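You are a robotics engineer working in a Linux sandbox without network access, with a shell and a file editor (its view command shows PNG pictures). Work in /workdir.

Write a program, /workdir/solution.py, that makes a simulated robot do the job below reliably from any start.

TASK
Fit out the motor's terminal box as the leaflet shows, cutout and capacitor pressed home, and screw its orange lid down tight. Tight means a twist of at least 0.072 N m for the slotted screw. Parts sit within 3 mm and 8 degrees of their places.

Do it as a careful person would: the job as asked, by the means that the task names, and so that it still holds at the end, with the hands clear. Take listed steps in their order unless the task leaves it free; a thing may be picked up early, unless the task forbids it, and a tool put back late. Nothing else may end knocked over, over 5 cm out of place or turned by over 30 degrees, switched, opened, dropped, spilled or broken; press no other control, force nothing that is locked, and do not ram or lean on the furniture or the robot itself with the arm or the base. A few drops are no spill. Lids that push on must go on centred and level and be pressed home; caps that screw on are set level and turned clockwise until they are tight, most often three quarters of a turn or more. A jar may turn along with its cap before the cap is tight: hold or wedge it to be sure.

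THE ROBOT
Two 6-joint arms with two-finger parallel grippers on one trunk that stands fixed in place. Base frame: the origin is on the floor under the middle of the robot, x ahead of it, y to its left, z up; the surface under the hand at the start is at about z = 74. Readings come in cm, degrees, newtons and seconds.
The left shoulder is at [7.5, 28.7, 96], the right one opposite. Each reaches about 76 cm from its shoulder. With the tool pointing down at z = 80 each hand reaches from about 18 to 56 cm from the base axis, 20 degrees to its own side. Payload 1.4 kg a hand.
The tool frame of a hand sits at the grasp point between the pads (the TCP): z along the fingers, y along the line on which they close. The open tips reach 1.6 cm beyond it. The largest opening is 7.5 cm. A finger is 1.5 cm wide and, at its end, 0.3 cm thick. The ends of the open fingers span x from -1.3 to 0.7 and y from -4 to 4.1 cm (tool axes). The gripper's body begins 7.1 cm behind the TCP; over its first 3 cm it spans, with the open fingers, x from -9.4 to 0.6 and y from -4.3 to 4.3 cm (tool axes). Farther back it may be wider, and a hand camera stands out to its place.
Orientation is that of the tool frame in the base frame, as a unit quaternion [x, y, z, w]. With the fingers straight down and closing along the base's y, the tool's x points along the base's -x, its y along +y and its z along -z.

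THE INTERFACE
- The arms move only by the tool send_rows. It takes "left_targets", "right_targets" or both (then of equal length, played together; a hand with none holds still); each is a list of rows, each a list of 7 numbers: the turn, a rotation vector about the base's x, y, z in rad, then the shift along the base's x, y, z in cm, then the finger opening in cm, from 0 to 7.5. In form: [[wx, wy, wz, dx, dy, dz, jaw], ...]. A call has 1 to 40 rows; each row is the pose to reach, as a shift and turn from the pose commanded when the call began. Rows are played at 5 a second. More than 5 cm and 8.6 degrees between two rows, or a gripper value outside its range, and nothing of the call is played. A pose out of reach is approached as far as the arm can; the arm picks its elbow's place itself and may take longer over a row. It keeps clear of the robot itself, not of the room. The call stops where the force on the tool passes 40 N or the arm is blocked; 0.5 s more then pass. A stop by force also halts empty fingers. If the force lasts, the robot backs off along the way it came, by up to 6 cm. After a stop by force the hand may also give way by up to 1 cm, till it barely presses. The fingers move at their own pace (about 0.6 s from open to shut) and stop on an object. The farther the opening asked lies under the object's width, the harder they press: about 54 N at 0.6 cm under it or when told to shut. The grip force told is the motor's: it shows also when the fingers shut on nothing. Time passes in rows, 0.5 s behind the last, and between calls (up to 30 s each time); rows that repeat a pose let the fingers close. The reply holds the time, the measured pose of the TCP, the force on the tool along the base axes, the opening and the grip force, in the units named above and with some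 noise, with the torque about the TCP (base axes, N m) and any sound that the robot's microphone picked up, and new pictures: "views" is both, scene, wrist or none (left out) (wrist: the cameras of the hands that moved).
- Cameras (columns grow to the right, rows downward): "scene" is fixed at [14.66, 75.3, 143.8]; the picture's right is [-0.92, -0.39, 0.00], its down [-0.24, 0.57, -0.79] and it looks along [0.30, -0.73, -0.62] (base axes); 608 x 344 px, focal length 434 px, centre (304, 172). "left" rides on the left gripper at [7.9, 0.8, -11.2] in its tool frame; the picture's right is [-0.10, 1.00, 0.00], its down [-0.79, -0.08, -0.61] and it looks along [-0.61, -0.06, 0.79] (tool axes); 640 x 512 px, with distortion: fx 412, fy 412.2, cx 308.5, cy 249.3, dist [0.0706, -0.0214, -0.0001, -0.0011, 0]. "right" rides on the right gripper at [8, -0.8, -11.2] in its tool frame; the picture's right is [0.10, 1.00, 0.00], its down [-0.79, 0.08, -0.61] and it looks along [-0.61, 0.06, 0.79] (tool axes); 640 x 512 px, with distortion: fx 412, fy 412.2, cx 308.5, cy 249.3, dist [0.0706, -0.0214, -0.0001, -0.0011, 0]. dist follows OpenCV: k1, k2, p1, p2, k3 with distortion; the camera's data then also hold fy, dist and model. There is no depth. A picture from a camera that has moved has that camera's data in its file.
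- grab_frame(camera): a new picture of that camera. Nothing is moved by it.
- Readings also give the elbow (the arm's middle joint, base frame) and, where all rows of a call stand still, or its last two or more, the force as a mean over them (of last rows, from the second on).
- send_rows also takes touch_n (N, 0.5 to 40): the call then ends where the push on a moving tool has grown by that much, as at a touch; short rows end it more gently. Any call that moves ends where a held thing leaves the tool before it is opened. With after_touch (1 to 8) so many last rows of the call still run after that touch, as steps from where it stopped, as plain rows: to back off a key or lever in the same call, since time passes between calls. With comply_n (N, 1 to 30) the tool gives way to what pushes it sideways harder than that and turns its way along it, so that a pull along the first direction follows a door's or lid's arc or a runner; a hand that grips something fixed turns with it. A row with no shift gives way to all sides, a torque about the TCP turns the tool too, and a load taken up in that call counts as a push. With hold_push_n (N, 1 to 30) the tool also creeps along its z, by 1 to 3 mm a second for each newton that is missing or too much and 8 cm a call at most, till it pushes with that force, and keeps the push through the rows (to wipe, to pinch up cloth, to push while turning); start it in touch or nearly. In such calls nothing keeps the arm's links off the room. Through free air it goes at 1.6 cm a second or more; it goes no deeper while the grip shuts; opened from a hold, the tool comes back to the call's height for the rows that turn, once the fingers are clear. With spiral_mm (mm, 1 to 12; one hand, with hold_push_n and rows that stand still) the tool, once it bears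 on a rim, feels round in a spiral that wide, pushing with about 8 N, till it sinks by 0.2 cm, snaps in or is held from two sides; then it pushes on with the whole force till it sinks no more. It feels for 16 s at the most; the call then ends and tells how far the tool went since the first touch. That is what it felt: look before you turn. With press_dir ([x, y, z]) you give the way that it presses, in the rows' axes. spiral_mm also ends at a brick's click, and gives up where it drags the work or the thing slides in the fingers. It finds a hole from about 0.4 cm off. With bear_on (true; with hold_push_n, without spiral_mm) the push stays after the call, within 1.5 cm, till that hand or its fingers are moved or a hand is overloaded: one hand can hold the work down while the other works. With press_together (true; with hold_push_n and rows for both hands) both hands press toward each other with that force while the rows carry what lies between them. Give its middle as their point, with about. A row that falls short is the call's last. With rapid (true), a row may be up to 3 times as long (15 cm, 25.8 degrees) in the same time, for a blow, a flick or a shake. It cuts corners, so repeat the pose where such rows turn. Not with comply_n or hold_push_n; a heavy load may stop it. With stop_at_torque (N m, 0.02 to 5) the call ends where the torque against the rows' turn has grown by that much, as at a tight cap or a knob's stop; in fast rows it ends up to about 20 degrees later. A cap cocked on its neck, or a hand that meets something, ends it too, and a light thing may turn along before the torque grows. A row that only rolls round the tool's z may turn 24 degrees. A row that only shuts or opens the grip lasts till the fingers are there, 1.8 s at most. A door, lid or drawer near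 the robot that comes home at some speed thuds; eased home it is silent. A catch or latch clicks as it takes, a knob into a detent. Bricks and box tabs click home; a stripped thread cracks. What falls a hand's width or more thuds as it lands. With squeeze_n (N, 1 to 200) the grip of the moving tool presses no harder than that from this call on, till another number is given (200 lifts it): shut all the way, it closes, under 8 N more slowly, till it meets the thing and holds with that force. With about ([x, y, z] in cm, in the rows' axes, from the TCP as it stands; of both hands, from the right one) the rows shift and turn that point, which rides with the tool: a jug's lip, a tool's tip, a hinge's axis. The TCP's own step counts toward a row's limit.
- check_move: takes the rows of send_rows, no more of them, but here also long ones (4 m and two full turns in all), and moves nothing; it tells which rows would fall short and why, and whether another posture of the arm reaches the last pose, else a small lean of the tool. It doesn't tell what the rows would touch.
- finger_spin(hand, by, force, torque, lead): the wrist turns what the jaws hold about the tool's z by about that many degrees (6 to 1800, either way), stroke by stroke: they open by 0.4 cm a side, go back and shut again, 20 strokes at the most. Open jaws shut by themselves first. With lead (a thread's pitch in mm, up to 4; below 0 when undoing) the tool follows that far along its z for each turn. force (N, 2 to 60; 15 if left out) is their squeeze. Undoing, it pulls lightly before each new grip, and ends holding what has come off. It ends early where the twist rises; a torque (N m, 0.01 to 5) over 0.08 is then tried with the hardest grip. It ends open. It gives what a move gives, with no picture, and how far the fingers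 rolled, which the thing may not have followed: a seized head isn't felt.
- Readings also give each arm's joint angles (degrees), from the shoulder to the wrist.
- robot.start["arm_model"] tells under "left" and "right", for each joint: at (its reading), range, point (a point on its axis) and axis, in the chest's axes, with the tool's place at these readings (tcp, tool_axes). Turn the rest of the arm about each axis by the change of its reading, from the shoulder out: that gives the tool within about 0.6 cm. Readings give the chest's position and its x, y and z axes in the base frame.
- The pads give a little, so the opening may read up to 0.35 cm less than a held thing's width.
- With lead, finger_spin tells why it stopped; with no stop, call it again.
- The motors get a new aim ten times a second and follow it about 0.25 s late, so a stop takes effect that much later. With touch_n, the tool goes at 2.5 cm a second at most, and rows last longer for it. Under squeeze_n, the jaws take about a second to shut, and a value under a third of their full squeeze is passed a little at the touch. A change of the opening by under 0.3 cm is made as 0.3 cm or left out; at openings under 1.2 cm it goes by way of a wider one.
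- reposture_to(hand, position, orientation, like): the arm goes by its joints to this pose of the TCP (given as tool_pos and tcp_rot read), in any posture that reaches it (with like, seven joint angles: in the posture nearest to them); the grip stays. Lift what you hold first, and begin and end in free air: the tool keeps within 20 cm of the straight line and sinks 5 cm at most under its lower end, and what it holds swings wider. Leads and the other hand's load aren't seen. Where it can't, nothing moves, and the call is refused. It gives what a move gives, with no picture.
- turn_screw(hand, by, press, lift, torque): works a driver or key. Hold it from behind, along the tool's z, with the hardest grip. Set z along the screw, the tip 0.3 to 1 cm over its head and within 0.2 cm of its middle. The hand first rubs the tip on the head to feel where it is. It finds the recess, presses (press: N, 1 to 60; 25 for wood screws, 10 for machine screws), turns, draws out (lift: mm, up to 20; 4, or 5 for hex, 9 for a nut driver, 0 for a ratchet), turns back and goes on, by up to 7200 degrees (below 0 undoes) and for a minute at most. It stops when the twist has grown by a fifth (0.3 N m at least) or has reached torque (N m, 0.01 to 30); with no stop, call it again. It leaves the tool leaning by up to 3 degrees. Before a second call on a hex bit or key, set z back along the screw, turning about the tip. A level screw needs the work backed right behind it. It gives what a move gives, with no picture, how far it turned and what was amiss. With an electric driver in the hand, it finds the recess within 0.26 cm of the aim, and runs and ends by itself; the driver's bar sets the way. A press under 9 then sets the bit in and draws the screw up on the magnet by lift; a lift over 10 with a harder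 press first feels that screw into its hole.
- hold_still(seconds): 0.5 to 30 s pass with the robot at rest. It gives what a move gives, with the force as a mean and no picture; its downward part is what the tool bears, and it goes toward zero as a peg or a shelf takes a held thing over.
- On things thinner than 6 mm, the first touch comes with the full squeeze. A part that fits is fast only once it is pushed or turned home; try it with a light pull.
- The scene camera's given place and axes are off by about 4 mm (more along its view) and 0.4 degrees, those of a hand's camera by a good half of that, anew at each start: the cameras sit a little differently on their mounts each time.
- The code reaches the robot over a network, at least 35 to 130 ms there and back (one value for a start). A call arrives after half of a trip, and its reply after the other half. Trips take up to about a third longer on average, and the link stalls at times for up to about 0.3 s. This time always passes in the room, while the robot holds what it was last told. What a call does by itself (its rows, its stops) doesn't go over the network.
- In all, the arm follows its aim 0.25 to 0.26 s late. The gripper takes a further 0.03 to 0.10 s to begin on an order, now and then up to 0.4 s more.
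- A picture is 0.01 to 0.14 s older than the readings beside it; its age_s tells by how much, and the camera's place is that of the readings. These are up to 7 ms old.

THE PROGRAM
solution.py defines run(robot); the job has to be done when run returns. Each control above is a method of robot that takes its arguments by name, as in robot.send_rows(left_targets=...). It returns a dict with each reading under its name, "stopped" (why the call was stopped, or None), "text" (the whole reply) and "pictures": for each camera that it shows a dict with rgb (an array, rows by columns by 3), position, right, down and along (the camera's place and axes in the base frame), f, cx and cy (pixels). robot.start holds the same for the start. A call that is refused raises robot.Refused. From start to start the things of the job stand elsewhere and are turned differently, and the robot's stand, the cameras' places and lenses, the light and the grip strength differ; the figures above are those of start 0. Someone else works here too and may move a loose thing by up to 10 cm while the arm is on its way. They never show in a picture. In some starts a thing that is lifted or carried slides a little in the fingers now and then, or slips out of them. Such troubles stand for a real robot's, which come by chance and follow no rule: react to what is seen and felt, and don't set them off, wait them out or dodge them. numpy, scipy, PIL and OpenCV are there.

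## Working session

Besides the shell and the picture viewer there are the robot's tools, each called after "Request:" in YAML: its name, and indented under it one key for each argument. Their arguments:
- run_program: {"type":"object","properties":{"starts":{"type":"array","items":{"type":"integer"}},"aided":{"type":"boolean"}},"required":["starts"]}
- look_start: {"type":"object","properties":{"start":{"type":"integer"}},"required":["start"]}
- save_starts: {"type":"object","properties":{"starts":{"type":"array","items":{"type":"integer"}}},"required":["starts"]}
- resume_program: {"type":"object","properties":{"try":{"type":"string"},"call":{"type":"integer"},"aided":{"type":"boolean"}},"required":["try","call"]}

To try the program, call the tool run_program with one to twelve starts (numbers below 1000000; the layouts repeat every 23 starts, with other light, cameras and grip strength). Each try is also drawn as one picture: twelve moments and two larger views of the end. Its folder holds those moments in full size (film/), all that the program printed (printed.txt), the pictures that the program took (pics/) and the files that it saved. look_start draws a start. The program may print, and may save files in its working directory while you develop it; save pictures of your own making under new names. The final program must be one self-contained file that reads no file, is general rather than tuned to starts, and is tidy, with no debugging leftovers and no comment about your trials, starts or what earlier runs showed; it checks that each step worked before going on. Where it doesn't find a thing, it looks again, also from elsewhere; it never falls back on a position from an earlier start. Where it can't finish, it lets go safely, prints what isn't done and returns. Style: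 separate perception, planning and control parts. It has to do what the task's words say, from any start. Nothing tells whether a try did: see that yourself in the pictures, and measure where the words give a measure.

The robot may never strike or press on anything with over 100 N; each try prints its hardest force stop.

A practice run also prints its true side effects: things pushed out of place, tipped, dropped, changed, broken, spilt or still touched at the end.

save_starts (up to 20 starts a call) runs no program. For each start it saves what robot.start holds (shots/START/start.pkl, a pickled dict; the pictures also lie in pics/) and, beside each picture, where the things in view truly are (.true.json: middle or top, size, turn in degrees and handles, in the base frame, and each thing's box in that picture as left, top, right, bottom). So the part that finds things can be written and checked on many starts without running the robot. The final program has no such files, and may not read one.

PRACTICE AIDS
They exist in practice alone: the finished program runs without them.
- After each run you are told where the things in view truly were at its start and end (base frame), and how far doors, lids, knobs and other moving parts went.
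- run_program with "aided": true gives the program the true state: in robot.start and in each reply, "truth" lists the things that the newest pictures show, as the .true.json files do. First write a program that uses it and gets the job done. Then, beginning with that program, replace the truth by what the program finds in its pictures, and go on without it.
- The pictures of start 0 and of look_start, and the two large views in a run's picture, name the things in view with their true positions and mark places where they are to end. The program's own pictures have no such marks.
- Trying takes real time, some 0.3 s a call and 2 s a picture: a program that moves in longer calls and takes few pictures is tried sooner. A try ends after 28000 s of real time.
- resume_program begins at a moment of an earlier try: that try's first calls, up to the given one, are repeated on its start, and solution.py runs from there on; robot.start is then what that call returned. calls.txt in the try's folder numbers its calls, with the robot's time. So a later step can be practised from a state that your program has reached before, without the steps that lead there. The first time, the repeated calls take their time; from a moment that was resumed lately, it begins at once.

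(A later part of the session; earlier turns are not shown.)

```bash
cd /workdir; cat src/10_geometry.py src/20_shapes.py src/25_parts.py
```

```text
import copy
import functools

import cv2
import numpy as np
from scipy import ndimage
from scipy.optimize import least_squares, linear_sum_assignment
from scipy.spatial import ConvexHull
from scipy.spatial.transform import Rotation

# ======================================================================================
# Geometry. Lengths are in cm; poses are 4 x 4 matrices.
# ======================================================================================

HANDS = ("left", "right")
DOWN = np.diag([-1.0, 1.0, -1.0])
X, Y, Z = np.eye(3)
TABLE_Z = 74.0


def axis_turn(axis, angle):
    """Rotation matrices about a coordinate axis, for an angle or an array of them (rad)."""
    angle = np.asarray(angle, float)
    out = np.zeros(angle.shape + (3, 3))
    i, j = (axis + 1) % 3, (axis + 2) % 3
    out[..., axis, axis] = 1
    out[..., i, i] = out[..., j, j] = np.cos(angle)
    out[..., j, i] = np.sin(angle)
    out[..., i, j] = -np.sin(angle)
    return out


def rx(degrees):
    return axis_turn(0, np.radians(degrees))


def ry(degrees):
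    return axis_turn(1, np.radians(degrees))


def rz(degrees):
    return axis_turn(2, np.radians(degrees))


def exp_rot(vector):
    return cv2.Rodrigues(np.asarray(vector, float))[0]


def log_rot(matrix):
    return Rotation.from_matrix(matrix).as_rotvec()


def frame(rot=np.eye(3), pos=(0, 0, 0)):
    rot, pos = np.asarray(rot, float), np.asarray(pos, float)
    out = np.zeros(np.broadcast_shapes(rot.shape[:-2], pos.shape[:-1]) + (4, 4))
    out[..., :3, :3] = rot
    out[..., :3, 3] = pos
    out[..., 3, 3] = 1
    return out


def shift(x=0.0, y=0.0, z=0.0):
    return frame(pos=(x, y, z))


def inverse(pose):
    rot = np.swapaxes(pose[..., :3, :3], -1, -2)
    return frame(rot, -(rot @ pose[..., :3, 3:])[..., 0])


def apply(pose, points):
    return np.asarray(points, float) @ np.swapaxes(pose[..., :3, :3], -1, -2) + pose[..., None, :3, 3]


def twist(pose):
    """A pose as six numbers: its rotation vector, then its position."""
    return np.r_[log_rot(pose[:3, :3]), pose[:3, 3]]


def from_twist(values):
    return frame(exp_rot(values[:3]), values[3:6])


def angle_between(pose_a, pose_b):
    cosine = (np.sum(pose_a[..., :3, :3] * pose_b[..., :3, :3], axis=(-1, -2)) - 1) / 2
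    return np.degrees(np.arccos(np.clip(cosine, -1, 1)))


def heading(vector):
    return np.degrees(np.arctan2(vector[1], vector[0]))


def wrap(degrees, period=360.0):
    return (degrees + period / 2) % period - period / 2


def unit(vector):
    return vector / (np.linalg.norm(vector, axis=-1, keepdims=True) + 1e-12)


def first(items):
    return items[0]


def nearest_rotation(matrix):
    u, _, vt = np.linalg.svd(matrix)
    return u @ vt


# ======================================================================================
# Kinematics of an arm. Joints: base turn, shoulder, elbow, wrist pitch, wrist yaw, roll.
# ======================================================================================

ARM_BASE = {"left": np.array([6.0, 30.0, 96.0]), "right": np.array([6.0, -30.0, 96.0])}
SHOULDER_OUT, UPPER_ARM, WRIST_LINK = 2.0, 26.4, 7.41
FOREARM = np.array([-6.0, 0.0, 24.5])
WRIST_TO_TCP = np.array([4.4, 0.0, 16.62])
JOINT_LOW = np.radians([-145.0, -80.0, 20.0, -88.0, -88.0, -118.0])
JOINT_HIGH = np.radians([145.0, 118.0, 175.0, 88.0, 88.0, 118.0])
JOINT_STIFFNESS = np.array([80.0, 80.0, 80.0, 10.0, 10.0, 10.0])


class Arm:
    """An arm's model: the readings' own, or one corrected by a shift of the base and offsets of the joints."""

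    def __init__(self, name, base_shift=np.zeros(3), offsets=np.zeros(6)):
        self.name, self.base, self.offsets = name, ARM_BASE[name] + base_shift, offsets

    def chain(self, q):
        """The tool's pose, the joints' axes and a point on each, for one or many postures."""
        q = np.asarray(q, float)
        base = axis_turn(2, q[..., 0])
        shoulder = self.base + base[..., :, 0] * SHOULDER_OUT
        elbow = shoulder + (base @ axis_turn(1, q[..., 1]))[..., :, 2] * UPPER_ARM
        pitch_joint = elbow + base @ axis_turn(1, q[..., 1] + q[..., 2]) @ FOREARM
        pitched = base @ axis_turn(1, q[..., 1] + q[..., 2] + q[..., 3] - np.pi)
        wrist = pitch_joint - pitched[..., :, 2] * WRIST_LINK
        yawed = pitched @ axis_turn(0, q[..., 4])
        rot = yawed @ axis_turn(2, q[..., 5]) @ DOWN
        side = base[..., :, 1]
        axes = np.stack([base[..., :, 2], side, side, side, pitched[..., :, 0], yawed[..., :, 2]], -2)
        points = np.stack([self.base + 0 * wrist, shoulder, elbow, pitch_joint, wrist, wrist], -2)
        return frame(rot, wrist + rot @ WRIST_TO_TCP), axes, points

    def forward(self, q):
        return self.chain(q)[0]

    def jacobian(self, q):
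        """Rows: the tool's turn (rad), then the TCP's shift (cm), for each joint."""
        tool, axes, points = self.chain(q)
        return np.vstack([axes.T, np.cross(axes, tool[:3, 3] - points).T])

    def give(self, q, point, newtons):
        """How far the joints give when a point of the tool pushes down with this force."""
        _, axes, points = self.chain(q)
        return -newtons * np.cross(axes, point - points)[..., 2] / 100 / JOINT_STIFFNESS

    def solve(self, tool):
        """Elbow-up joint angles for one or many tool poses; the elbow is straight where out of reach."""
        rot = tool[..., :3, :3]
        wrist = tool[..., :3, 3] - rot @ WRIST_TO_TCP - self.base
        turn = np.arctan2(wrist[..., 1], wrist[..., 0])
        local = axis_turn(2, -turn) @ rot @ DOWN
        pitch = np.arctan2(local[..., 0, 2], local[..., 2, 2])
        out = np.hypot(wrist[..., 0], wrist[..., 1]) - SHOULDER_OUT + WRIST_LINK * np.sin(pitch)
        up = wrist[..., 2] + WRIST_LINK * np.cos(pitch)
        fore = np.linalg.norm(FOREARM)
        bend = np.arccos(np.clip((out**2 + up**2 - UPPER_ARM**2 - fore**2) / (2 * UPPER_ARM * fore), -1, 1))
        shoulder = np.arctan2(out, up) - np.arctan2(fore * np.sin(bend), UPPER_ARM + fore * np.cos(bend))
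        elbow = bend + np.arctan2(-FOREARM[0], FOREARM[2])
        yaw = -np.arcsin(np.clip(local[..., 1, 2], -1, 1))
        roll = np.arctan2(local[..., 1, 0], local[..., 1, 1])
        return np.stack([turn, shoulder, elbow, pitch + np.pi - shoulder - elbow, yaw, roll], -1)

    def limits(self):
        return JOINT_LOW + np.maximum(self.offsets, 0), JOINT_HIGH + np.minimum(self.offsets, 0)

    def room(self, q):
        """Degrees left to the nearest joint limit; negative where the posture is impossible."""
        low, high = self.limits()
        return np.degrees(np.minimum(q - low, high - q).min(-1))


# ======================================================================================
# Shapes of the things, as unions of convex solids with some sharp inner edges.
# ======================================================================================


def cuboid(x0, x1, y0, y1, z0, z1):
    return np.array([(x, y, z) for x in (x0, x1) for y in (y0, y1) for z in (z0, z1)], float)


def rod(axis, centre, *sections, sides=24):
    """A body of revolution about a coordinate axis; each section is (place along it, radius)."""
    angle = np.arange(sides) * 2 * np.pi / sides
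    rings = [np.c_[np.full(sides, at), r * np.cos(angle), r * np.sin(angle)] for at, r in sections]
    return np.roll(np.vstack(rings), axis, axis=1) + centre


def line(a, b, spacing=0.35):
    """Samples of a straight edge; each row is a point and the edge's direction."""
    a, b = np.array(a, float), np.array(b, float)
    count = max(2, int(np.linalg.norm(b - a) / spacing))
    along = (np.arange(count)[:, None] + 0.5) / count
    return np.c_[a + along * (b - a), np.tile(unit(b - a), (count, 1))]


def outline(corners, spacing=0.35):
    return np.vstack([line(a, b, spacing) for a, b in zip(corners, np.roll(corners, -1, 0))])


def rectangle(x, y, z, half_x, half_y, spacing=0.35):
    signs = np.array([(-1, -1, 0), (1, -1, 0), (1, 1, 0), (-1, 1, 0)])
    return outline(signs * (half_x, half_y, 0) + (x, y, z), spacing)


def cuboid_edges(half_x, half_y, z0, z1, spacing=0.2):
    posts = [line((i * half_x, j * half_y, z0), (i * half_x, j * half_y, z1), spacing) for i, j in CORNERS]
    return np.vstack(posts + [rectangle(0, 0, z, half_x, half_y, spacing) for z in (z0, z1)])


def circle(x, y, z, radius, count=10):
    angle = np.arange(count) * 2 * np.pi / count
    cos, sin = np.cos(angle), np.sin(angle)
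    return np.c_[x + radius * cos, y + radius * sin, np.full(count, z), -sin, cos, 0 * cos]


class Shape:
    def __init__(self, solids, edges=(), spacing=0.15):
        self.solids = [np.asarray(s, float) for s in solids]
        self.faces = [np.unique(ConvexHull(s).equations.round(6), axis=0) for s in self.solids]
        self.edges = np.vstack(edges) if len(edges) else np.zeros((0, 6))
        self.points = np.vstack(self.solids)
        self.spacing = spacing

    def hides(self, points, eye, skin=0.03):
        """Which points (own frame) lie inside or behind this shape, seen from the eye."""
        ray = eye - points
        length = np.linalg.norm(ray, axis=1)
        ray = ray / length[:, None]
        hidden = np.zeros(len(points), bool)
        for faces in self.faces:
            slope = ray @ faces[:, :3].T
            reach = -(points @ faces[:, :3].T + faces[:, 3] + skin) / np.where(slope == 0, 1e-12, slope)
            enter = np.where(slope < 0, reach, 0).max(1)
            hidden |= np.maximum(enter, 0) < np.minimum(np.where(slope >= 0, reach, np.inf).min(1), length)
        return hidden


CORNERS = ((-1, -1), (-1, 1), (1, -1), (1, 1))

# The box's frame: origin in the middle of the rim, y along the motor's shaft towards the fan, z up.
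BOX_X, BOX_Y, BOX_WALL, BOX_HEIGHT, BOX_FLOOR = 5.2, 6.4, 0.3, 2.5, -2.2
RIM_Z = TABLE_Z + 14.6
HOLES = np.array([(4.3 * i, 5.5 * j, 0.0) for i, j in CORNERS])
NOTCH_HALF, NOTCH_DEPTH = 0.75, 1.6
SOCKET = np.array([-3.0, -2.7, -1.5])
PEGS = np.array([-3.0, 2.2, BOX_FLOOR])
CLIPS = np.array([0.8, 0.0, -1.9])


def box_shape():
    a, b, wall, low = BOX_X, BOX_Y, BOX_WALL, -BOX_HEIGHT
    solids = [
        cuboid(-a, a, -b, b, low, BOX_FLOOR),
        cuboid(-a, wall - a, -b, b, low, 0),
        cuboid(a - wall, a, -b, b, low, 0),
        cuboid(-a, a, b - wall, b, low, 0),
        cuboid(-a, -NOTCH_HALF, -b, wall - b, low, 0),
        cuboid(NOTCH_HALF, a, -b, wall - b, low, 0),
        cuboid(-a, a, -b, wall - b, low, -NOTCH_DEPTH),
    ]
    edges = [line((-a, b, 0), (a, b, 0)), line((-3.8, b - wall, 0), (3.8, b - wall, 0))]
    edges += [rectangle(*SOCKET, 0.9, 1.1, 0.15)]
    edges += [outline(np.array([(-a, -3.5, -2), (-a, 3.5, -2), (-a, 3.5, -1), (-a, -3.5, -1)]), 0.4)]
    for s in (-1, 1):
        edges += [line((s * a, -b, 0), (s * a, b, 0)), line((s * (a - wall), -5, 0), (s * (a - wall), 5, 0))]
        edges += [line((s * 1.2, -b, 0), (s * a, -b, 0)), line((s * 1.2, wall - b, 0), (s * 3.8, wall - b, 0))]
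        edges += [circle(SOCKET[0], SOCKET[1] + s * 0.5, SOCKET[2], 0.18, 10)]
        for side in (1.0, 1.8):
            edges += [line((CLIPS[0] - 1, s * side, CLIPS[2]), (CLIPS[0] + 1, s * side, CLIPS[2]))]
    for x, y, _ in HOLES:
        edges += [circle(x, y, -0.03, 0.6, 14), circle(x, y, -0.03, 0.25)]
    return Shape(solids, edges, 0.4)


MOTOR_FOOT = cuboid(-6.5, 6.5, -5.5, 5.5, -14.6, -13.8)


def motor_shape():
    barrel = rod(1, (0, 0, -8.3), (-9.6, 3.6), (-7, 5.7), (7, 5.7), (10, 5.0), sides=16)
    shaft = rod(1, (0, 0, -8.3), (-11.8, 0.8), (-9, 0.8), sides=8)
    return Shape([barrel, shaft, cuboid(-BOX_X, BOX_X, -BOX_Y, BOX_Y, -4, 0), MOTOR_FOOT])


BOX, MOTOR = box_shape(), motor_shape()
PLATFORM = Shape([cuboid(-8, 17, -42, 42, 85.5, 89.5)])

# A finger in the tool's frame: z, then the x of its two edges and its thickness at that z.
FINGER = np.array([(1.5, -0.52, 0.57, 0.25), (0.1, -1.85, 0.6, 0.49), (-1.3, -3.06, 0.6, 0.75), (-5.0, -5.7, 0.6, 2.3)])
FINGER_ROOT = np.array([FINGER[-1], (-7.1, -9.2, 0.7, 2.7)])
TIP_Z, FULL_OPENING = FINGER[0, 0], 7.5
CAMERA_MOUNT = {
    "left": frame(exp_rot(np.radians([-28.45, -31.37, 91.75])), (7.96, 0.81, -11.21)),
    "right": frame(exp_rot(np.radians([-30.59, -27.74, 81.07])), (7.96, -0.81, -11.21)),
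}


def finger_shape(opening, sections=FINGER):
    def corners(side, z, back, front, thickness):
        return [(x, side * (opening / 2 + y), z) for x in (back, front) for y in (max(0, -0.03 * z), thickness)]

    pairs = list(zip(sections[:-1], sections[1:]))
    return Shape([corners(side, *a) + corners(side, *b) for side in (-1, 1) for a, b in pairs], spacing=0.12)


def brick(half_x, half_y, half_z, radius):
    """A cuboid with rounded edges, and the lines along the middles of these."""
    fan = unit(np.array([step for step in np.ndindex(2, 2, 2) if any(step)], float))
    corner = np.array([half_x, half_y, half_z]) - radius + radius * fan
    x, y, z = corner[-1] + 0.13 * radius
    return np.vstack([corner * signs for signs in cuboid(-1, 1, -1, 1, -1, 1)]), cuboid_edges(x, y, -z, z, 0.13)


def block_shape():
    body, edges = brick(0.8, 1.9, 0.75, 0.03)
    return Shape([body], [edges] + [circle(0, y, 0.75, 0.25, 8) for y in (-0.8, 0.8)], 0.12)


def cutout_shape():
    pins = [rod(2, (0, y, 0), (-1.25, 0.11), (-1.21, 0.145), (-0.65, 0.145), sides=12) for y in (-0.5, 0.5)]
    body, edges = brick(0.8, 1.0, 0.65, 0.08)
    return Shape([body] + pins, [edges], 0.1)


def grommet_shape():
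    flanges = [cuboid(-1.05, 1.05, s * 0.2, s * 0.7, -0.94, 0.94) for s in (-1, 1)]
    core = [cuboid(-0.71, 0.71, -0.2, 0.2, -0.64, 0.94), rod(1, (0, 0, 0.15), (-0.8, 0.5), (0.8, 0.5))]
    half = np.array([(1.05, -0.7), (1.05, -0.2), (0.71, -0.2), (0.71, 0.2), (1.05, 0.2), (1.05, 0.7)])
    return Shape(flanges + core, [outline(np.c_[np.vstack([half, -half]), np.full(12, 0.94)], 0.1)], 0.1)


def capacitor_shape():
    body = rod(1, (0, 0, 0), (-2.7, 1.35), (-2.6, 1.45), (2.55, 1.45), (2.7, 1.3), sides=48)
    return Shape([body], [circle(0, 0, -2.7, 1.18, 48)[:, [0, 2, 1, 3, 5, 4]]], 0.12)


LID_PLATE, LID_TOP, LID_LIP, HOOD_X, HOOD_Y = 0.35, 3.0, 0.4, 2.85, 4.45


def lid_shape():
    hood = [cuboid(cut - HOOD_X, HOOD_X - cut, cut - HOOD_Y, HOOD_Y - cut, 0, LID_TOP - 0.09 + cut) for cut in (0, 0.09)]
    solids = [cuboid(-BOX_X, BOX_X, -BOX_Y, BOX_Y, 0, LID_PLATE), np.vstack(hood)]
    return Shape(solids, [circle(x, y, LID_PLATE, 0.29, 12) for x, y, _ in HOLES], 0.3)


HEAD_RADIUS, HEAD_HEIGHT, SHANK_RADIUS, SHANK_LENGTH = 0.46, 0.33, 0.25, 1.46


def screw_shape():
    head = rod(2, (0, 0, 0), (0, HEAD_RADIUS), (HEAD_HEIGHT - 0.05, HEAD_RADIUS), (HEAD_HEIGHT, HEAD_RADIUS - 0.05))
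    shank = rod(2, (0, 0, 0), (-SHANK_LENGTH, 0.19), (0.07 - SHANK_LENGTH, SHANK_RADIUS), (0, SHANK_RADIUS))
    return Shape([head, shank], [], 0.07)


# ======================================================================================
# The parts: how they rest, how they are held and where they belong in the box's frame.
# ======================================================================================

FLAT_RESTS = [np.eye(3), ry(90), rx(90), rx(180)]


class Part:
    """A hold is (closing axis, width, points of the part that may lie between the pads); a mark is
    (point, normal, colour); areas bound the part's size in a picture, in square cm."""

    def __init__(self, name, shape, areas, marks, rests, holds, pads, seat, turns=(0, 180), feet=0.0):
        self.name, self.shape, self.areas, self.marks, self.holds, self.pads = name, shape, areas, marks, holds, pads
        self.rests = [frame(r, (0, 0, TABLE_Z + feet - (shape.points @ r[2]).min())) for r in rests]
        self.seats = [frame(rz(turn), seat) for turn in turns]
        self.low, self.high = shape.points.min(0), shape.points.max(0)
        self.radius = np.linalg.norm(self.high - self.low) / 2

    def resting(self, rest, place, yaw):
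        return frame(rz(yaw), (place[0], place[1], 0)) @ self.rests[rest]

    def yaw_range(self, rest):
        """After how many degrees about the vertical the resting part looks the same."""
        return 180 if len(self.seats) > 1 and abs(self.rests[rest][2, 2]) > 0.9 else 360


def face_marks(half, top, others, places):
    """Marks on the six faces of a brick; those along its y have several."""
    marks = [(side * half[1] * Y, side * Y, others) for side in (-1, 1)]
    for normal, colour in ((Z, top), (-Z, others), (X, others), (-X, others)):
        marks += [(normal * half + y * Y, normal, colour) for y in places]
    return marks


def capacitor_marks():
    marks = [(1.45 * ry(turn) @ Z + y * Y, ry(turn) @ Z, "white") for turn in (-60, 0, 60) for y in (-2, 2)]
    for side, colour in ((-1, "black"), (1, "white")):
        marks += [((x, 2.7 * side, z), side * Y, colour) for x in (-0.15, 0.15) for z in (-0.6, -0.3, 0)]
    return marks


SMALL_PADS = [(-0.15, 0.75), (0.0, 1.05), (0.1, 1.3)]
BLOCK = Part("terminal block", block_shape(), (3, 14), face_marks((0.8, 1.9, 0.75), "brass", "white", (-1.42, 0, 1.42)),
             FLAT_RESTS, [(Y, 3.8, [(0, 0, 0)]), (X, 1.6, [(0, 0, 0)]), (Z, 1.5, [(0, 0, 0)])],
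             SMALL_PADS, PEGS + (0, 0, 0.75))
CUTOUT = Part("thermal cutout", cutout_shape(), (1.6, 8), face_marks((0.8, 1.0, 0.65), "white", "black", (-0.4, 0, 0.4)),
              FLAT_RESTS, [(Y, 2.0, [(0, 0, 0.1)]), (X, 1.6, [(0, 0, 0.1)])],
              SMALL_PADS, SOCKET + (0, 0, 0.65))
CAPACITOR = Part("capacitor", capacitor_shape(), (7, 30), capacitor_marks(),
                 [np.eye(3)], [(ry(roll) @ X, 2.9, [(0, 0, 0)]) for roll in (0, -12, 12, -24, 24)],
                 [(-0.25, 0.85), (-0.2, 1.05)], CLIPS + (0, 0, 1.45), turns=(0,))
GROMMET = Part("grommet", grommet_shape(), (1.6, 8), face_marks((0.71, 0.7, 0.94), "black", "black", (-0.3, 0, 0.3)),
               FLAT_RESTS, [(Y, 1.4, [(0, 0, 0.1)]), (X, 2.1, [(0, 0, 0.1)])],
               SMALL_PADS, (0, BOX_WALL / 2 - BOX_Y, -0.96))
LID = Part("lid", lid_shape(), (35, 260), [],
           [np.eye(3)], [(X, 2 * HOOD_X, [(0, y, 1.9) for y in (0, -1.5, 1.5)])],
           [(-0.3, 0.5), (0.0, 1.0)], (0, 0, 0), feet=LID_LIP)
SCREW = Part("screw", screw_shape(), (0.25, 2.2), [],
             [ry(81)], [(Y, 2 * HEAD_RADIUS, [(0, 0, HEAD_HEIGHT / 2)])],
             [(-0.1, 1.25), (0.15, 1.25)], (0, 0, 0), turns=range(0, 360, 10))
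FITTINGS = (BLOCK, CUTOUT, CAPACITOR, GROMMET)
PARTS = FITTINGS + (LID, SCREW)


class Seating:
    """How a part goes in, by heights above its seat: where a miss is stopped, below which it is surely in and
    where it is let go; the push that it gets while held (N), and whether it has to snap home."""

    def __init__(self, ledges, inside, release=0.0, push=0.0, snaps=False):
        self.ledges, self.inside, self.release, self.push, self.snaps = ledges, inside, release, push, snaps


SEATINGS = {
    BLOCK: Seating((1.1,), 0.5, push=6),
    CUTOUT: Seating((0.6,), 0.33, push=18, snaps=True),
    CAPACITOR: Seating((1.6,), 1.2, release=0.8, snaps=True),
    GROMMET: Seating((1.9, 1.6), 1.25, push=9),
    LID: Seating((LID_LIP,), 0.2, push=3),
    SCREW: Seating((SHANK_LENGTH,), SHANK_LENGTH - 0.3, release=0.9),
}
```

```bash
cd /workdir; cat src/30_vision.py src/35_finding.py
```

```text
# ======================================================================================
# Perception: pictures, and fitting shapes to them.
# ======================================================================================


class View:
    """A picture with the camera's pose in the base frame and a mask of what the own hand hides."""

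    def __init__(self, picture):
        self.rgb = np.ascontiguousarray(picture["rgb"])
        self.size = np.array(self.rgb.shape[1::-1])
        self.focal = np.array([picture["f"], picture.get("fy", picture["f"])], float)
        self.centre = np.array([picture["cx"], picture["cy"]], float)
        self.dist = np.array(picture.get("dist", np.zeros(5)), float)
        axes = np.array([picture["right"], picture["down"], picture["along"]], float).T
        self.pose = frame(nearest_rotation(axes), picture["position"])
        self.blind = np.zeros(self.rgb.shape[:2], bool)

    @property
    @functools.lru_cache(maxsize=3)
    def image(self):
        return cv2.GaussianBlur(self.rgb.astype(np.float32), (0, 0), 0.7)

    def lens(self, local):
        """Pixels of points given in the camera's frame."""
        xy = np.clip(local[..., :2] / np.maximum(local[..., 2:], 0.5), -1.6, 1.6)
        x, y = xy[..., 0], xy[..., 1]
        k1, k2, p1, p2, k3 = self.dist
        r2 = x * x + y * y
        radial = 1 + r2 * (k1 + r2 * (k2 + r2 * k3))
        bent = [x * radial + 2 * p1 * x * y + p2 * (r2 + 2 * x * x), y * radial + p1 * (r2 + 2 * y * y) + 2 * p2 * x * y]
        return np.stack(bent, -1) * self.focal + self.centre

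    def project(self, points, pose=np.eye(4)):
        return self.lens(apply(inverse(self.pose) @ pose, points))

    def rays(self, pixels):
        pixels = np.asarray(pixels, float).reshape(-1, 2)
        local = np.c_[(pixels - self.centre) / self.focal, np.ones(len(pixels))]
        for _ in range(5):
            local[:, :2] += (pixels - self.lens(local)) / self.focal
        return unit(local @ self.pose[:3, :3].T)

    def on_level(self, pixels, z):
        rays = self.rays(pixels)
        return self.pose[:3, 3] + rays * (z - self.pose[2, 3]) / np.minimum(rays[:, 2:], -1e-3)

    def inside(self, pixels, border=3):
        return np.all((pixels > border) & (pixels < self.size - 1 - border), axis=-1)

    def lookup(self, mask, pixels):
        at = np.clip(np.round(pixels).astype(int), 0, self.size - 1)
        return mask[at[..., 1], at[..., 0]]

    def sees(self, pixels, border=3):
        return self.inside(pixels, border) & ~self.lookup(self.blind, pixels)

    def paint(self, shape, pose, grow=0):
        """The mask that a shape covers."""
        mask = np.zeros(self.rgb.shape[:2], np.uint8)
        for solid in shape.solids:
            fill_hull(mask, self.project(solid, pose))
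        return grown(mask, grow)


def fill_hull(mask, pixels):
    hull = cv2.convexHull(pixels.astype(np.float32))
    cv2.fillConvexPoly(mask, np.round(hull * 16).astype(np.int32), 1, shift=4)


def grown(mask, pixels):
    """A mask widened by so many pixels, or narrowed if the number is negative."""
    if pixels == 0:
        return mask > 0
    disc = cv2.getStructuringElement(cv2.MORPH_ELLIPSE, (2 * abs(pixels) + 1,) * 2)
    return (cv2.dilate if pixels > 0 else cv2.erode)(mask.astype(np.uint8), disc) > 0


def sample(image, pixels):
    at = np.asarray(pixels, np.float32)
    return cv2.remap(image, at[..., 0], at[..., 1], cv2.INTER_LINEAR, borderMode=cv2.BORDER_REPLICATE)


def silhouette(view, shape, pose):
    """Samples of the shape's outer contour, directed so that their normals point outwards."""
    hulls, samples = [], []
    for solid in shape.solids:
        flat = view.project(solid, pose)
        order = cv2.convexHull(flat.astype(np.float32), returnPoints=False).ravel()
        hulls.append(flat[order])
        loop = solid[np.r_[order, order[0]]]
        steps = np.diff(loop, axis=0)
        ends = np.r_[0, np.cumsum(np.linalg.norm(steps, axis=1))]
        at = np.arange(shape.spacing / 2, ends[-1], shape.spacing)
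        side = np.searchsorted(ends, at) - 1
        along = unit(steps[side])
        samples.append(np.c_[loop[side] + along * (at - ends[side])[:, None], along])
    samples = np.vstack(samples)
    pixels, normals = pixels_and_normals(view, samples, pose)
    probe = pixels + 1.5 * normals
    free = np.ones(len(samples), bool)
    for hull in hulls:
        steps = np.roll(hull, -1, 0) - hull
        offset = probe[:, None] - hull
        free &= (steps[:, 0] * offset[..., 1] - steps[:, 1] * offset[..., 0]).min(1) < 0
    return samples[free]


def pixels_and_normals(view, samples, pose):
    pixels = view.project(samples[:, :3], pose)
    along = unit(view.project(samples[:, :3] + 0.01 * samples[:, 3:], pose) - pixels)
    return pixels, along[:, ::-1] * (1, -1)


def find_edges(image, pixels, normals, reach):
    """Offset and strength of the best edge on each normal: any in a colour image, a falling one in a map."""
    steps = np.arange(-reach - 1.5, reach + 1.51, 0.5)
    across = pixels[:, None] + steps[None, :, None] * normals[:, None]
    along = (normals[:, ::-1] * (1, -1))[:, None]
    values = sum(sample(image, across + k * along) for k in (-1, 0, 1)) / 3
    change = values[:, :-2] - values[:, 2:]
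    slope = np.linalg.norm(change, axis=2) if image.ndim == 3 else 255 * change
    steps = steps[1:-1]
    peak = (slope[:, 1:-1] >= slope[:, :-2]) & (slope[:, 1:-1] > slope[:, 2:])
    merit = np.where(peak, np.sqrt(np.clip(slope[:, 1:-1], 0, 60)) * np.exp(-((steps[1:-1] / reach) ** 2)), 0)
    best, row = merit.argmax(1) + 1, np.arange(len(pixels))
    before, at, after = slope[row, best - 1], slope[row, best], slope[row, best + 1]
    fine = np.clip(0.5 * (before - after) / np.minimum(before - 2 * at + after, -1e-6), -1, 1)
    return steps[best] + 0.5 * fine, np.where(merit.max(1) > 0, at, 0)


class Fit:
    """A shape's pose, with what the picture told about it (an information matrix in the shape's axes)."""

    def __init__(self, pose, information=np.zeros((6, 6)), share=0.0, count=0):
        self.pose, self.information, self.share, self.count = pose, information, share, count


def belief(turn, place):
    """An information matrix from uncertainties about three axes (degrees) and along them (cm)."""
    return np.diag(1 / np.r_[np.radians(np.broadcast_to(turn, 3)), np.broadcast_to(place, 3)] ** 2)


def visible_edges(view, shape, pose, inner, screens):
    """The samples of a shape's edges that no other shape hides, and which of them are on its contour."""
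    samples = silhouette(view, shape, pose)
    contour = len(samples)
    if inner and len(shape.edges):
        eye = (inverse(pose) @ view.pose)[:3, 3]
        samples = np.vstack([samples, shape.edges[~shape.hides(shape.edges[:, :3], eye)]])
    visible = np.ones(len(samples), bool)
    for screen, where in screens:
        into = inverse(where)
        visible &= ~screen.hides(apply(into @ pose, samples[:, :3]), (into @ view.pose)[:3, 3], -0.1)
    return samples[visible], np.flatnonzero(visible) < contour


def fit_shape(view, shape, pose, prior, reaches, region=None, covered=None, anchor=None, screens=()):
    """Moves a shape till its edges lie on the picture's, or its contour on that of a region map. As light
    spills over a contour, this may lie a fraction of a pixel too far in or out all round."""
    anchor = pose if anchor is None else anchor
    image = view.image if region is None else region
    result = Fit(pose)
    for reach in reaches:
        samples, contour = visible_edges(view, shape, pose, region is None, screens)
        pixels, normals = pixels_and_normals(view, samples, pose)
        usable = view.sees(pixels)
        if covered is not None:
            usable &= ~view.lookup(covered, pixels)
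        if usable.sum() < 8:
            return Fit(pose)
        points, contour, pixels, normals = samples[usable, :3], contour[usable], pixels[usable], normals[usable]
        offset, strength = find_edges(image, pixels, normals, reach)
        found, scale = pixels + offset[:, None] * normals, max(0.5, reach / 4)
        for _ in range(4):
            now = view.project(points, pose)
            miss = np.sum((found - now) * normals, 1)
            nudged = [view.project(points, pose @ from_twist(step)) for step in 1e-3 * np.eye(6)]
            slope = np.stack([np.sum((n - now) * normals, 1) for n in nudged], 1) * 1e3
            weight = (strength > 5) * np.minimum(strength / 15, 1) / (1 + (miss / scale) ** 2) / (2 * scale) ** 2
            spill = weight * contour / np.sqrt(weight @ contour + 1 / 0.25**2)
            information = slope.T @ (slope * weight[:, None]) - np.outer(spill @ slope, spill @ slope)
            pull = slope.T @ (weight * miss - spill * (spill @ miss)) - prior @ twist(inverse(anchor) @ pose)
            pose = pose @ from_twist(np.linalg.solve(information + prior, pull))
        good = (strength > 5) & (np.abs(miss) < 2 * scale)
        result = Fit(pose, information, good.mean(), int(good.sum()))
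    return result


def redness(view):
    """A soft map of the box's red and the lid's orange."""
    red, green, blue = np.moveaxis(view.image, 2, 0)
    return np.clip(((red - (green + blue) / 2) / (red + 15) - 0.33) / 0.12, 0, 1)


def moved_in_picture(view, pose, pixels):
    """A pose moved across the line of sight by so many pixels."""
    here = view.project(pose[None, :3, 3])
    before, after = view.rays(np.vstack([here, here + pixels]))
    return frame(pose[:3, :3], pose[:3, 3] + (after - before) * np.linalg.norm(pose[:3, 3] - view.pose[:3, 3]))


@functools.lru_cache(maxsize=2)
def edge_maps(view):
    """For eight directions of the normal, how clear an edge there is near each pixel of a half-sized picture."""
    small = cv2.resize(view.image, None, fx=0.5, fy=0.5, interpolation=cv2.INTER_AREA)
    across, down = (cv2.Sobel(small, -1, *order) / 4 for order in ((1, 0), (0, 1)))
    slopes = np.array([np.linalg.norm(across * np.cos(a) + down * np.sin(a), axis=2) for a in np.arange(8) * np.pi / 8])
    clear = np.sqrt(np.clip(slopes - np.roll(slopes, 4, 0) - 3, 0, 60)).astype(np.float32)
    clear[:, grown(view.blind, 2)[::2, ::2]] = 1.5
    return np.array([cv2.GaussianBlur(layer, (0, 0), 1.0) for layer in clear])


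def best_shift(view, shape, pose, reach, screens=()):
    """The pose moved by up to reach cm across the line of sight to where the shape's edges match best."""
    pad = int(reach * view.focal[0] / np.linalg.norm(pose[:3, 3] - view.pose[:3, 3]) / 2) + 1
    maps = np.pad(edge_maps(view), ((0, 0), (pad, pad), (pad, pad)), constant_values=1.5)
    pixels, normals = pixels_and_normals(view, visible_edges(view, shape, pose, True, screens)[0], pose)
    layers = np.round(np.arctan2(normals[:, 1], normals[:, 0]) * 8 / np.pi).astype(int) % 8
    score, inside = np.zeros((2 * pad + 1,) * 2), view.inside(pixels)
    for (column, row), layer in zip((pixels[inside] / 2 + 0.25).astype(int), layers[inside]):
        score += maps[layer, row : row + 2 * pad + 1, column : column + 2 * pad + 1]
    return moved_in_picture(view, pose, 2 * (np.array(cv2.minMaxLoc(score)[3]) - pad))


# ======================================================================================
# Perception: calibrating the arms, and finding the box and the parts.
# ======================================================================================

BODY_ROW = 368
ARM_SPREAD = np.r_[np.radians([0.6, 0.6, 0.6, 3.0, 3.0, 3.0]), 0.3, 0.3, 0.2]


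def find_mount(views):
    """Where the camera truly sits on its hand, from the outline of the open fingers in several pictures."""
    view = copy.copy(views[0])
    view.pose, view.blind = CAMERA_MOUNT[view.hand], np.zeros_like(view.blind)
    view.blind[330:] = True
    brightest = np.sort([v.image.mean(2) for v in views], axis=0)[-2:].mean(0)
    darkness = (-np.log(brightest + 12) / 4).astype(np.float32)
    fit = fit_shape(view, finger_shape(FULL_OPENING), np.eye(4), belief(0.15, 0.3), (16, 12, 8, 5, 3, 2, 2), darkness)
    return inverse(fit.pose) @ view.pose if fit.share > 0.6 else view.pose


def locate_box(view, guess):
    rough = fit_shape(view, BOX, guess, belief(3, 2), (16, 10, 6, 4), redness(view))
    return fit_shape(view, BOX, rough.pose, belief(3, 2), (4, 3, 2, 2))


def socket_whiteness(view, box):
    """How much less red the picture is at the white socket than at the place opposite to it."""
    places = SOCKET + [(x, y, 0) for x in (-0.5, 0.5) for y in (-0.6, 0, 0.6)]
    pixels = np.array([view.project(places * (side, side, 1), box) for side in (1, -1)])
    blue = np.where(view.sees(pixels), sample(view.image, pixels)[..., 2], 0).mean(1)
    return (blue[0] - blue[1]) / (blue.sum() + 30)


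def search_box(view):
    """The score and the pose of the best match of the box anywhere in a picture, but for a half turn."""
    red, green, blue = np.moveaxis(view.image, 2, 0)
    orange = (green - blue) / np.maximum(red - blue, 1)
    region = redness(view) * np.clip((0.3 - orange) / 0.06, 0, 1) * ~view.blind
    vote = np.where(view.blind, 0, 2 * region - 1).astype(np.float32)
    count, labels, stats, centres = cv2.connectedComponentsWithStats(grown(grown(region > 0.5, 3), -3).astype(np.uint8))
    best = (0.0, None)
    for label in range(1, count):
        place = view.on_level(centres[label], RIM_Z - 1)[0] + Z
        scale = view.focal[0] / np.linalg.norm(place - view.pose[:3, 3])
        if 25 < stats[label, cv2.CC_STAT_AREA] / scale**2 < 400 and place[0] > 10 and np.hypot(*place[:2]) < 85:
            doubt = 2 * max(np.median(orange[labels == label]) - 0.15, 0)
            for yaw in range(0, 180, 10):
                score, pose = cover_score(view, BOX, frame(rz(yaw), place), vote, int(5 * scale))
                best = max(best, (score - doubt, pose), key=first)
    return best


def sight_box(view):
    """The box's fit in a picture that shows most of it; else None."""
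    score, pose = search_box(view)
    if score < 0.4:
        return None
    fits = [locate_box(view, pose @ frame(rz(turn))) for turn in (0, 180)]
    fit = max(fits, key=lambda f: f.share + 0.3 * socket_whiteness(view, f.pose))
    return fit if fit.share > 0.6 and fit.count > 130 else None


def calibrate(sightings, box):
    """Both arms' models and the box's pose from sightings: (hand, joints read, box in the tool's frame, fit)."""
    ahead = Arm("left").solve(frame(DOWN, ARM_BASE["left"] + (30, 0, -10)))

    def corrected(name, values):
        plain = Arm(name)
        cancel = (plain.forward(ahead) - plain.forward(ahead + values[:6]))[:3, 3]
        return Arm(name, cancel + values[6:], values[:6])

    def unpack(values):
        arms = {name: corrected(name, v) for name, v in zip(HANDS, values[:18].reshape(2, 9))}
        return arms, box @ frame(rz(values[18]), (*values[19:], 0))

    floor = np.diag(np.r_[[0.003] * 3, [0.08] * 3] ** 2)
    weights = [np.linalg.cholesky(np.linalg.inv(4 * np.linalg.inv(s[3].information) + floor)).T for s in sightings]
    spread = np.r_[ARM_SPREAD, ARM_SPREAD, 20, 10, 10]

    def misses(values):
        arms, pose = unpack(values)
        seen = [arms[hand].forward(read + arms[hand].offsets) @ relative for hand, read, relative, _ in sightings]
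        return np.array([w @ twist(inverse(s) @ pose) for w, s in zip(weights, seen)])

    values, trust = np.zeros(len(spread)), np.ones((len(sightings), 1))
    for _ in range(4):
        values = least_squares(lambda v: np.r_[(trust * misses(v)).ravel(), v / spread], values, x_scale=spread).x
        miss = np.linalg.norm(misses(values), axis=1)
        trust = 1 / np.sqrt(1 + (miss[:, None] / 4) ** 4)
    return *unpack(values), miss


def turned_belief(rot, turn, place):
    """A belief given about other axes, for a thing that is turned by rot against these."""
    both = np.kron(np.eye(2), rot)
    return both.T @ belief(turn, place) @ both


def cover_score(view, shape, pose, region, reach):
    """How well the shape, moved by up to reach pixels, fills a region and no more; and the moved pose."""
    flat = view.project(shape.points, pose)
    ring = int(np.clip(np.sqrt(np.ptp(flat, axis=0).prod()) / 8, 2, 8))
    corner = np.floor(flat.min(0)).astype(int) - ring - 1
    size = np.ceil(flat.max(0)).astype(int) + ring + 2 - corner
    if size.max() > 600:
        return -1.0, pose
    mask = np.zeros(size[::-1], np.uint8)
    for solid in shape.solids:
        fill_hull(mask, view.project(solid, pose) - corner)
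    template = 2 * mask.astype(np.float32) - grown(mask, ring)
    offset = np.float32([[1, 0, reach - corner[0]], [0, 1, reach - corner[1]]])
    window = cv2.warpAffine(region, offset, tuple(int(s) for s in size + 2 * reach), flags=cv2.INTER_NEAREST)
    _, score, _, at = cv2.minMaxLoc(cv2.matchTemplate(window, template, cv2.TM_CCORR))
    here = view.project(pose[None, :3, 3])
    before, after = view.on_level(np.vstack([here, here + np.array(at) - reach]), pose[2, 3])
    return score / np.abs(template).sum(), frame(pose[:3, :3], pose[:3, 3] + after - before)
```

```bash
cd /workdir; cat src/37_bench.py
```

```text
# ======================================================================================
# Perception: the bench's wood, what stands on it, and which part lies where.
# ======================================================================================

TALLEST = 27


def hues(image):
    """How warm, how green and how bright each pixel is."""
    red, green, blue = np.moveaxis(image, -1, 0)
    total = red + blue + 4
    return np.stack([(red - blue) / total, (2 * green - red - blue) / total, (red + green + blue) / 3 + 1], -1)


def wood_colour(views, box):
    """The bench's warmth and greenness in these pictures, taken from a ring around the motor."""
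    ring = np.vstack([circle(*box[:2, 3], TABLE_Z, radius, 90)[:, :3] for radius in (11, 15, 19)])
    seen = [hues(view.lookup(view.image, view.project(ring[in_sight(view, view.pose, ring, box)]))) for view in views]
    return np.median(np.vstack(seen), 0)[:2]


def ramp(values, low, high):
    return np.clip((values - low) / (high - low), 0, 1).astype(np.float32)


def convex_outline(mask, share):
    """The convex hull of those pieces of a mask that have at least this share of the largest one's size."""
    _, labels, stats, _ = cv2.connectedComponentsWithStats(mask.astype(np.uint8))
    sizes = stats[:, cv2.CC_STAT_AREA] * (np.arange(len(stats)) > 0)
    hull = np.zeros(mask.shape, np.uint8)
    if sizes.max() > 0:
        fill_hull(hull, np.argwhere((sizes >= share * sizes.max())[labels])[:, ::-1])
    return hull > 0


class Tones:
    """A picture against the wood around each pixel: its warmth, its light, the wood itself and all grey things."""

    def __init__(self, view):
        warm, green, light = np.moveaxis(hues(view.image), -1, 0)
        warm = warm / view.wood[0]
        alike = (np.abs(green - view.wood[1]) < 0.04) & (warm > 0.55) & (warm < 1.25) & ~view.blind
        typical = alike & (np.abs(warm - 1) < 0.12)
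        level = np.median(light[typical]) if typical.sum() > 500 else np.median(light)
        weight = grown(alike & (light < 2.2 * level) & (light > 0.3 * level), -2).astype(np.float32)

        def blurred(image):
            small = cv2.resize(image.astype(np.float32), None, fx=0.125, fy=0.125, interpolation=cv2.INTER_AREA)
            return cv2.resize(cv2.GaussianBlur(small, (0, 0), 2.5), image.shape[::-1])

        share = blurred(weight) + 0.01
        self.warm = (warm * share / (blurred(weight * warm) + 0.01)).astype(np.float32)
        self.light = (light * share / (blurred(weight * light) + 0.01 * level)).astype(np.float32)
        seam = 2 * int(0.08 * view.focal[0] / max(view.pose[2, 3] - TABLE_Z, 10) + 0.6) + 1
        seamless = cv2.morphologyEx(self.light, cv2.MORPH_CLOSE, np.ones((seam, seam)))
        self.grey = np.maximum(ramp(self.warm, 0.9, 0.5) * ramp(self.warm, -1.6, -1.0), ramp(seamless, 0.47, 0.27))
        wood = alike & (np.abs(self.warm - 1) < 0.22) & (self.light > 0.4) & (self.light < 1.6)
        self.wood = cv2.medianBlur(wood.astype(np.uint8), 5) > 0
        self.beyond = ~grown(convex_outline(self.wood, 0.15), -2)


@functools.lru_cache(maxsize=6)
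def tones(view):
    return Tones(view)


class Clutter:
    """A map of the bench: where bare wood was seen, and how high unknown things may stand everywhere else."""

    def __init__(self, box, radius=62):
        steps = np.arange(-radius, radius + 1)
        self.cells = np.stack(np.meshgrid(box[0, 3] + steps, box[1, 3] + steps, TABLE_Z, indexing="ij"), -1)[:, :, 0]
        self.pose, self.extent = shift(*box[:2, 3], TABLE_Z), np.array([radius, radius, TALLEST])
        self.bare, self.height = np.zeros(self.cells.shape[:2], int), np.full(self.cells.shape[:2], TALLEST)
        self.known, self.slack = np.zeros(self.bare.shape, bool), 0.0
        self.explain(MOTOR, box, 3)
        self.explain(PLATFORM, np.eye(4), 1)

    def carve(self, view):
        """Lowers the map to wherever the picture shows wood beyond."""
        inner = cv2.distanceTransform(np.pad(tones(view).wood, 1).astype(np.uint8), cv2.DIST_L2, 3)[1:-1, 1:-1]
        into_camera = inverse(view.pose)
        for level in range(TALLEST):
            wanted = self.height > level if level else np.ones(self.height.shape, bool)
            local = apply(into_camera, self.cells[wanted] + level * Z)
            pixels, depth = view.lens(local), local[:, 2]
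            room = view.lookup(inner, pixels) * view.inside(pixels) * depth / view.focal[0]
            free = np.zeros_like(wanted)
            free[wanted] = (room > 0.25 + 0.012 * depth) & (depth > 3) & (depth < 75)
            self.height[free] = level
            self.bare += free & (level == 0)

    def footprint(self, shape, pose, margin):
        mask = np.zeros(self.bare.shape, np.uint8)
        fill_hull(mask, (apply(pose, shape.points) - self.cells[0, 0])[:, 1::-1])
        return grown(mask, margin)

    def explain(self, shape, pose, margin=2):
        """Takes a thing that is known by itself off the map."""
        self.known |= self.footprint(shape, pose, margin)

    def rebuild(self):
        """Works out the bench's outline and the distances to the clutter. A thin shaft may have been carved
        away, so whatever is not low counts as tall."""
        self.top = convex_outline(grown(grown(self.bare > 0, -1), 1), 1.0)
        height = np.where(grown(self.top, -1) & ~self.known, self.height, 0)
        height = np.where(grown(height > 6, 1), TALLEST, np.where(height > 1, np.maximum(height - 2, 2), 0))
        self.field = ndimage.distance_transform_edt(np.arange(TALLEST + 12) >= height[..., None]).astype(np.float32)

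    def distance(self, points):
        return ndimage.map_coordinates(self.field, (points - self.cells[0, 0]).T, order=1, mode="nearest") + self.slack

    def on_top(self, place):
        return grown(self.top, 2)[tuple(np.clip(np.round(place - self.cells[0, 0])[:2], 0, len(self.top) - 1).astype(int))]


class Spot:
    """A patch in one picture that might be a part: its place on the bench and its area in square cm."""

    def __init__(self, view, place, area, clearness):
        self.view, self.place, self.area, self.clearness = view, place, area, clearness


def off_bench(view, box):
    """The pixels that show the hand, the motor or what is beyond the bench."""
    ahead = apply(inverse(view.pose), [box[:3, 3] - 7 * Z])[0, 2] > 0
    return view.blind | tones(view).beyond | (view.paint(MOTOR, box, 4) & ahead)


def find_spots(view, box):
    """The grey or orange patches of a picture that have wood around them."""
    tone, hidden, spots = tones(view), off_bench(view, box), []
    for region, level, areas in ((tone.grey, 0.6, (0.25, 30)), (redness(view), 1.5, (35, 260))):
        count, labels, stats, centres = cv2.connectedComponentsWithStats(((region > 0.5) & ~hidden).astype(np.uint8))
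        places = view.on_level(centres, TABLE_Z + level)
        distances = np.linalg.norm(places - view.pose[:3, 3], axis=1)
        depths = np.maximum(apply(inverse(view.pose), places)[:, 2], 1)
        area = stats[:, cv2.CC_STAT_AREA] * depths**3 / distances / view.focal.prod()
        for label in np.flatnonzero((area > areas[0]) & (area < areas[1]) & (distances < 65)):
            width = int(0.5 * view.focal[0] / distances[label]) + 1
            patch = np.pad(labels == label, 2 * width)
            ring = grown(patch, 2 * width) & ~grown(patch, width)
            seen = np.pad(~hidden, 2 * width)[ring]
            wood = np.pad(tone.wood & ~hidden, 2 * width)[ring]
            if label and seen.mean() > 0.3 and wood.sum() > 0.5 * seen.sum():
                spots.append(Spot(view, places[label], area[label], wood.mean() * wood.sum() / seen.sum() * 30 / (15 + distances[label])))
    return spots


def group_spots(spots):
    """Lists of the spots that show one and the same thing, the clearest first."""
    groups = []
    for spot in sorted(spots, key=lambda s: -s.clearness):
        apart = [np.linalg.norm((g[0].place - spot.place)[:2]) - 0.45 * np.sqrt(g[0].area) for g in groups]
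        apart = [a + 9 * ((g[0].area > 32) != (spot.area > 32)) for a, g in zip(apart, groups)]
        if apart and min(apart) < 1.1:
            groups[int(np.argmin(apart))].append(spot)
        else:
            groups.append([spot])
    return groups


def marks_score(view, part, pose):
    """How well the picture's colours agree with the part's white, black and brass faces, from -1 to 1."""
    if not part.marks:
        return 0.6
    points, normals, colours = (np.array(column) for column in zip(*part.marks))
    eye = (inverse(pose) @ view.pose)[:3, 3]
    facing = np.sum(unit(eye - points) * normals, 1)
    pixels = view.project(points, pose)
    weight = np.clip(2.5 * facing - 0.8, 0, 1) * view.sees(pixels)
    around = pixels[:, None] + np.vstack([np.zeros(2), CORNERS]) * 0.1 * view.focal[0] / np.linalg.norm(eye)
    light = ramp(sample(tones(view).light, around).max(1), 0.75, 1.15)
    warm = ramp(sample(tones(view).warm, around).max(1), 0.45, 0.8)
    agree = np.select([colours == "black", colours == "brass"], [1 - light, light * warm], light * (1 - warm))
    return np.sum(weight * (2 * agree - 1)) / (weight.sum() + 0.5)


def part_region(view, part):
    return redness(view) if part is LID else tones(view).grey


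def rough_matches(view, part, poses, reach, hidden):
    """A score for each pose of a resting part, and the pose moved by up to reach cm to where it matches best."""
    vote = np.where(hidden, 0, 2 * part_region(view, part) - 1).astype(np.float32)
    pixels = int(reach * view.focal[0] / np.linalg.norm(poses[0][:3, 3] - view.pose[:3, 3])) + 1
    matches = [cover_score(view, part.shape, pose, vote, pixels) for pose in poses]
    return np.array([score + 0.25 * marks_score(view, part, pose) for score, pose in matches]), [m[1] for m in matches]


def refine_resting(view, part, pose, hidden):
    """The exact fit of a resting part from a rough pose."""
    prior = turned_belief(pose[:3, :3], (0.5, 0.5, 15), (1, 1, 0.2))
    fit = fit_shape(view, part.shape, pose, prior, (6, 4, 3), part_region(view, part), hidden)
    return fit_shape(view, part.shape, fit.pose, prior, (3, 2, 2), None, hidden, pose)


class Thing:
    """A part as it lies on the bench; the lead is that of its score over any other way to lie."""

    def __init__(self, part, rest, pose, score=1.0, lead=1.0):
        self.part, self.rest, self.score, self.lead = part, rest, score, lead
        self.pose = part.resting(rest, pose[:3, 3], heading((pose @ inverse(part.rests[rest]))[:3, 0]))

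    def shows_as(self, spot):
        near = np.linalg.norm((spot.place - self.pose[:3, 3])[:2]) < 1.6 + self.part.radius / 3
        return near and self.part.areas[0] < spot.area < self.part.areas[1]


def recognise(spots, part, box):
    """The part's best match to some spots of one thing, judged by all of them and fitted to the first."""
    ways = [(rest, yaw) for rest in range(len(part.rests)) for yaw in range(0, part.yaw_range(rest), 12)]
    scores, matches = np.array([-0.04 * (rest > 0) for rest, _ in ways]), []
    for spot in spots:
        place = spot.view.on_level(spot.view.project([spot.place]), part.rests[0][2, 3])[0]
        hidden = off_bench(spot.view, box)
        poses = [part.resting(rest, place, yaw) for rest, yaw in ways]
        score, moved = rough_matches(spot.view, part, poses, 0.3 + part.radius / 3, hidden)
        scores += spot.clearness * score / sum(s.clearness for s in spots)
        matches.append((moved, hidden))
    best = int(scores.argmax())
    rest, yaw = ways[best]
    rivals = [s for s, (r, y) in zip(scores, ways) if r != rest or abs(wrap(y - yaw, part.yaw_range(r))) > 40]
    fit = refine_resting(spots[0].view, part, matches[0][0][best], matches[0][1])
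    return Thing(part, rest, fit.pose, scores[best], scores[best] - max(rivals))


def assign(groups, wanted, box):
    """The things that these groups of spots most likely are, as many of the wanted parts as can be found."""
    groups = [group for group in groups if group[0].clearness > 0.17]
    merit, things = np.zeros((len(groups), len(wanted))), {}
    for row, group in enumerate(groups):
        support = min(1.0, 2 * sum(spot.clearness for spot in group)) ** 0.5
        for part in set(wanted):
            if part.areas[0] < group[0].area < part.areas[1]:
                things[row, part] = recognise(group[:4], part, box)
                merit[row, [w is part for w in wanted]] = max(support * things[row, part].score - 0.45, 0)
    return [things[row, wanted[k]] for row, k in zip(*linear_sum_assignment(-merit)) if merit[row, k] > 0]


def find_again(view, thing):
    """The exact pose of a thing in a close picture that should show it; None if it is not there."""
    part, prior = thing.part, turned_belief(thing.pose[:3, :3], (0.5, 0.5, 8), (0.6, 0.6, 0.2))
    starts = [best_shift(view, part.shape, thing.pose, 1.3), rough_matches(view, part, [thing.pose], 1.5, view.blind)[1][0]]
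    fits = [fit_shape(view, part.shape, start, prior, (6, 4, 3, 2, 2), anchor=thing.pose) for start in starts]
    fit = max(fits, key=lambda f: f.share)
    pose = Thing(thing.part, thing.rest, fit.pose).pose
    pose[2, 3] = fit.pose[2, 3]
    return pose if fit.share > 0.6 and angle_between(pose, thing.pose) < 15 else None


def fit_held(view, part, grip, screens=()):
    """The fit of a part in the fingers. Where it no longer matches the known grip, it has slid or turned."""
    prior = turned_belief(grip[:3, :3], 0.5, (0.15, 0.04, 0.15))
    fits = [fit_shape(view, part.shape, view.tool @ grip, prior, (4, 3, 2, 2), screens=screens)]
    if fits[0].share < 0.8:
        prior = turned_belief(grip[:3, :3], (1.5, 8, 1.5), (0.3, 0.04, 0.3))
        for slide, turn in ((0, 0), (0.4, 0), (-0.4, 0), (0, 15), (0, -15)):
            start = view.tool @ frame(ry(turn) @ grip[:3, :3], grip[:3, 3] + slide * np.array([0.83, 0, 0.55]))
            fits.append(fit_shape(view, part.shape, start, prior, (10, 7, 4, 3, 2, 2), screens=screens))
    return max(fits, key=lambda fit: fit.share + 0.1 * (fit is fits[0]))
```

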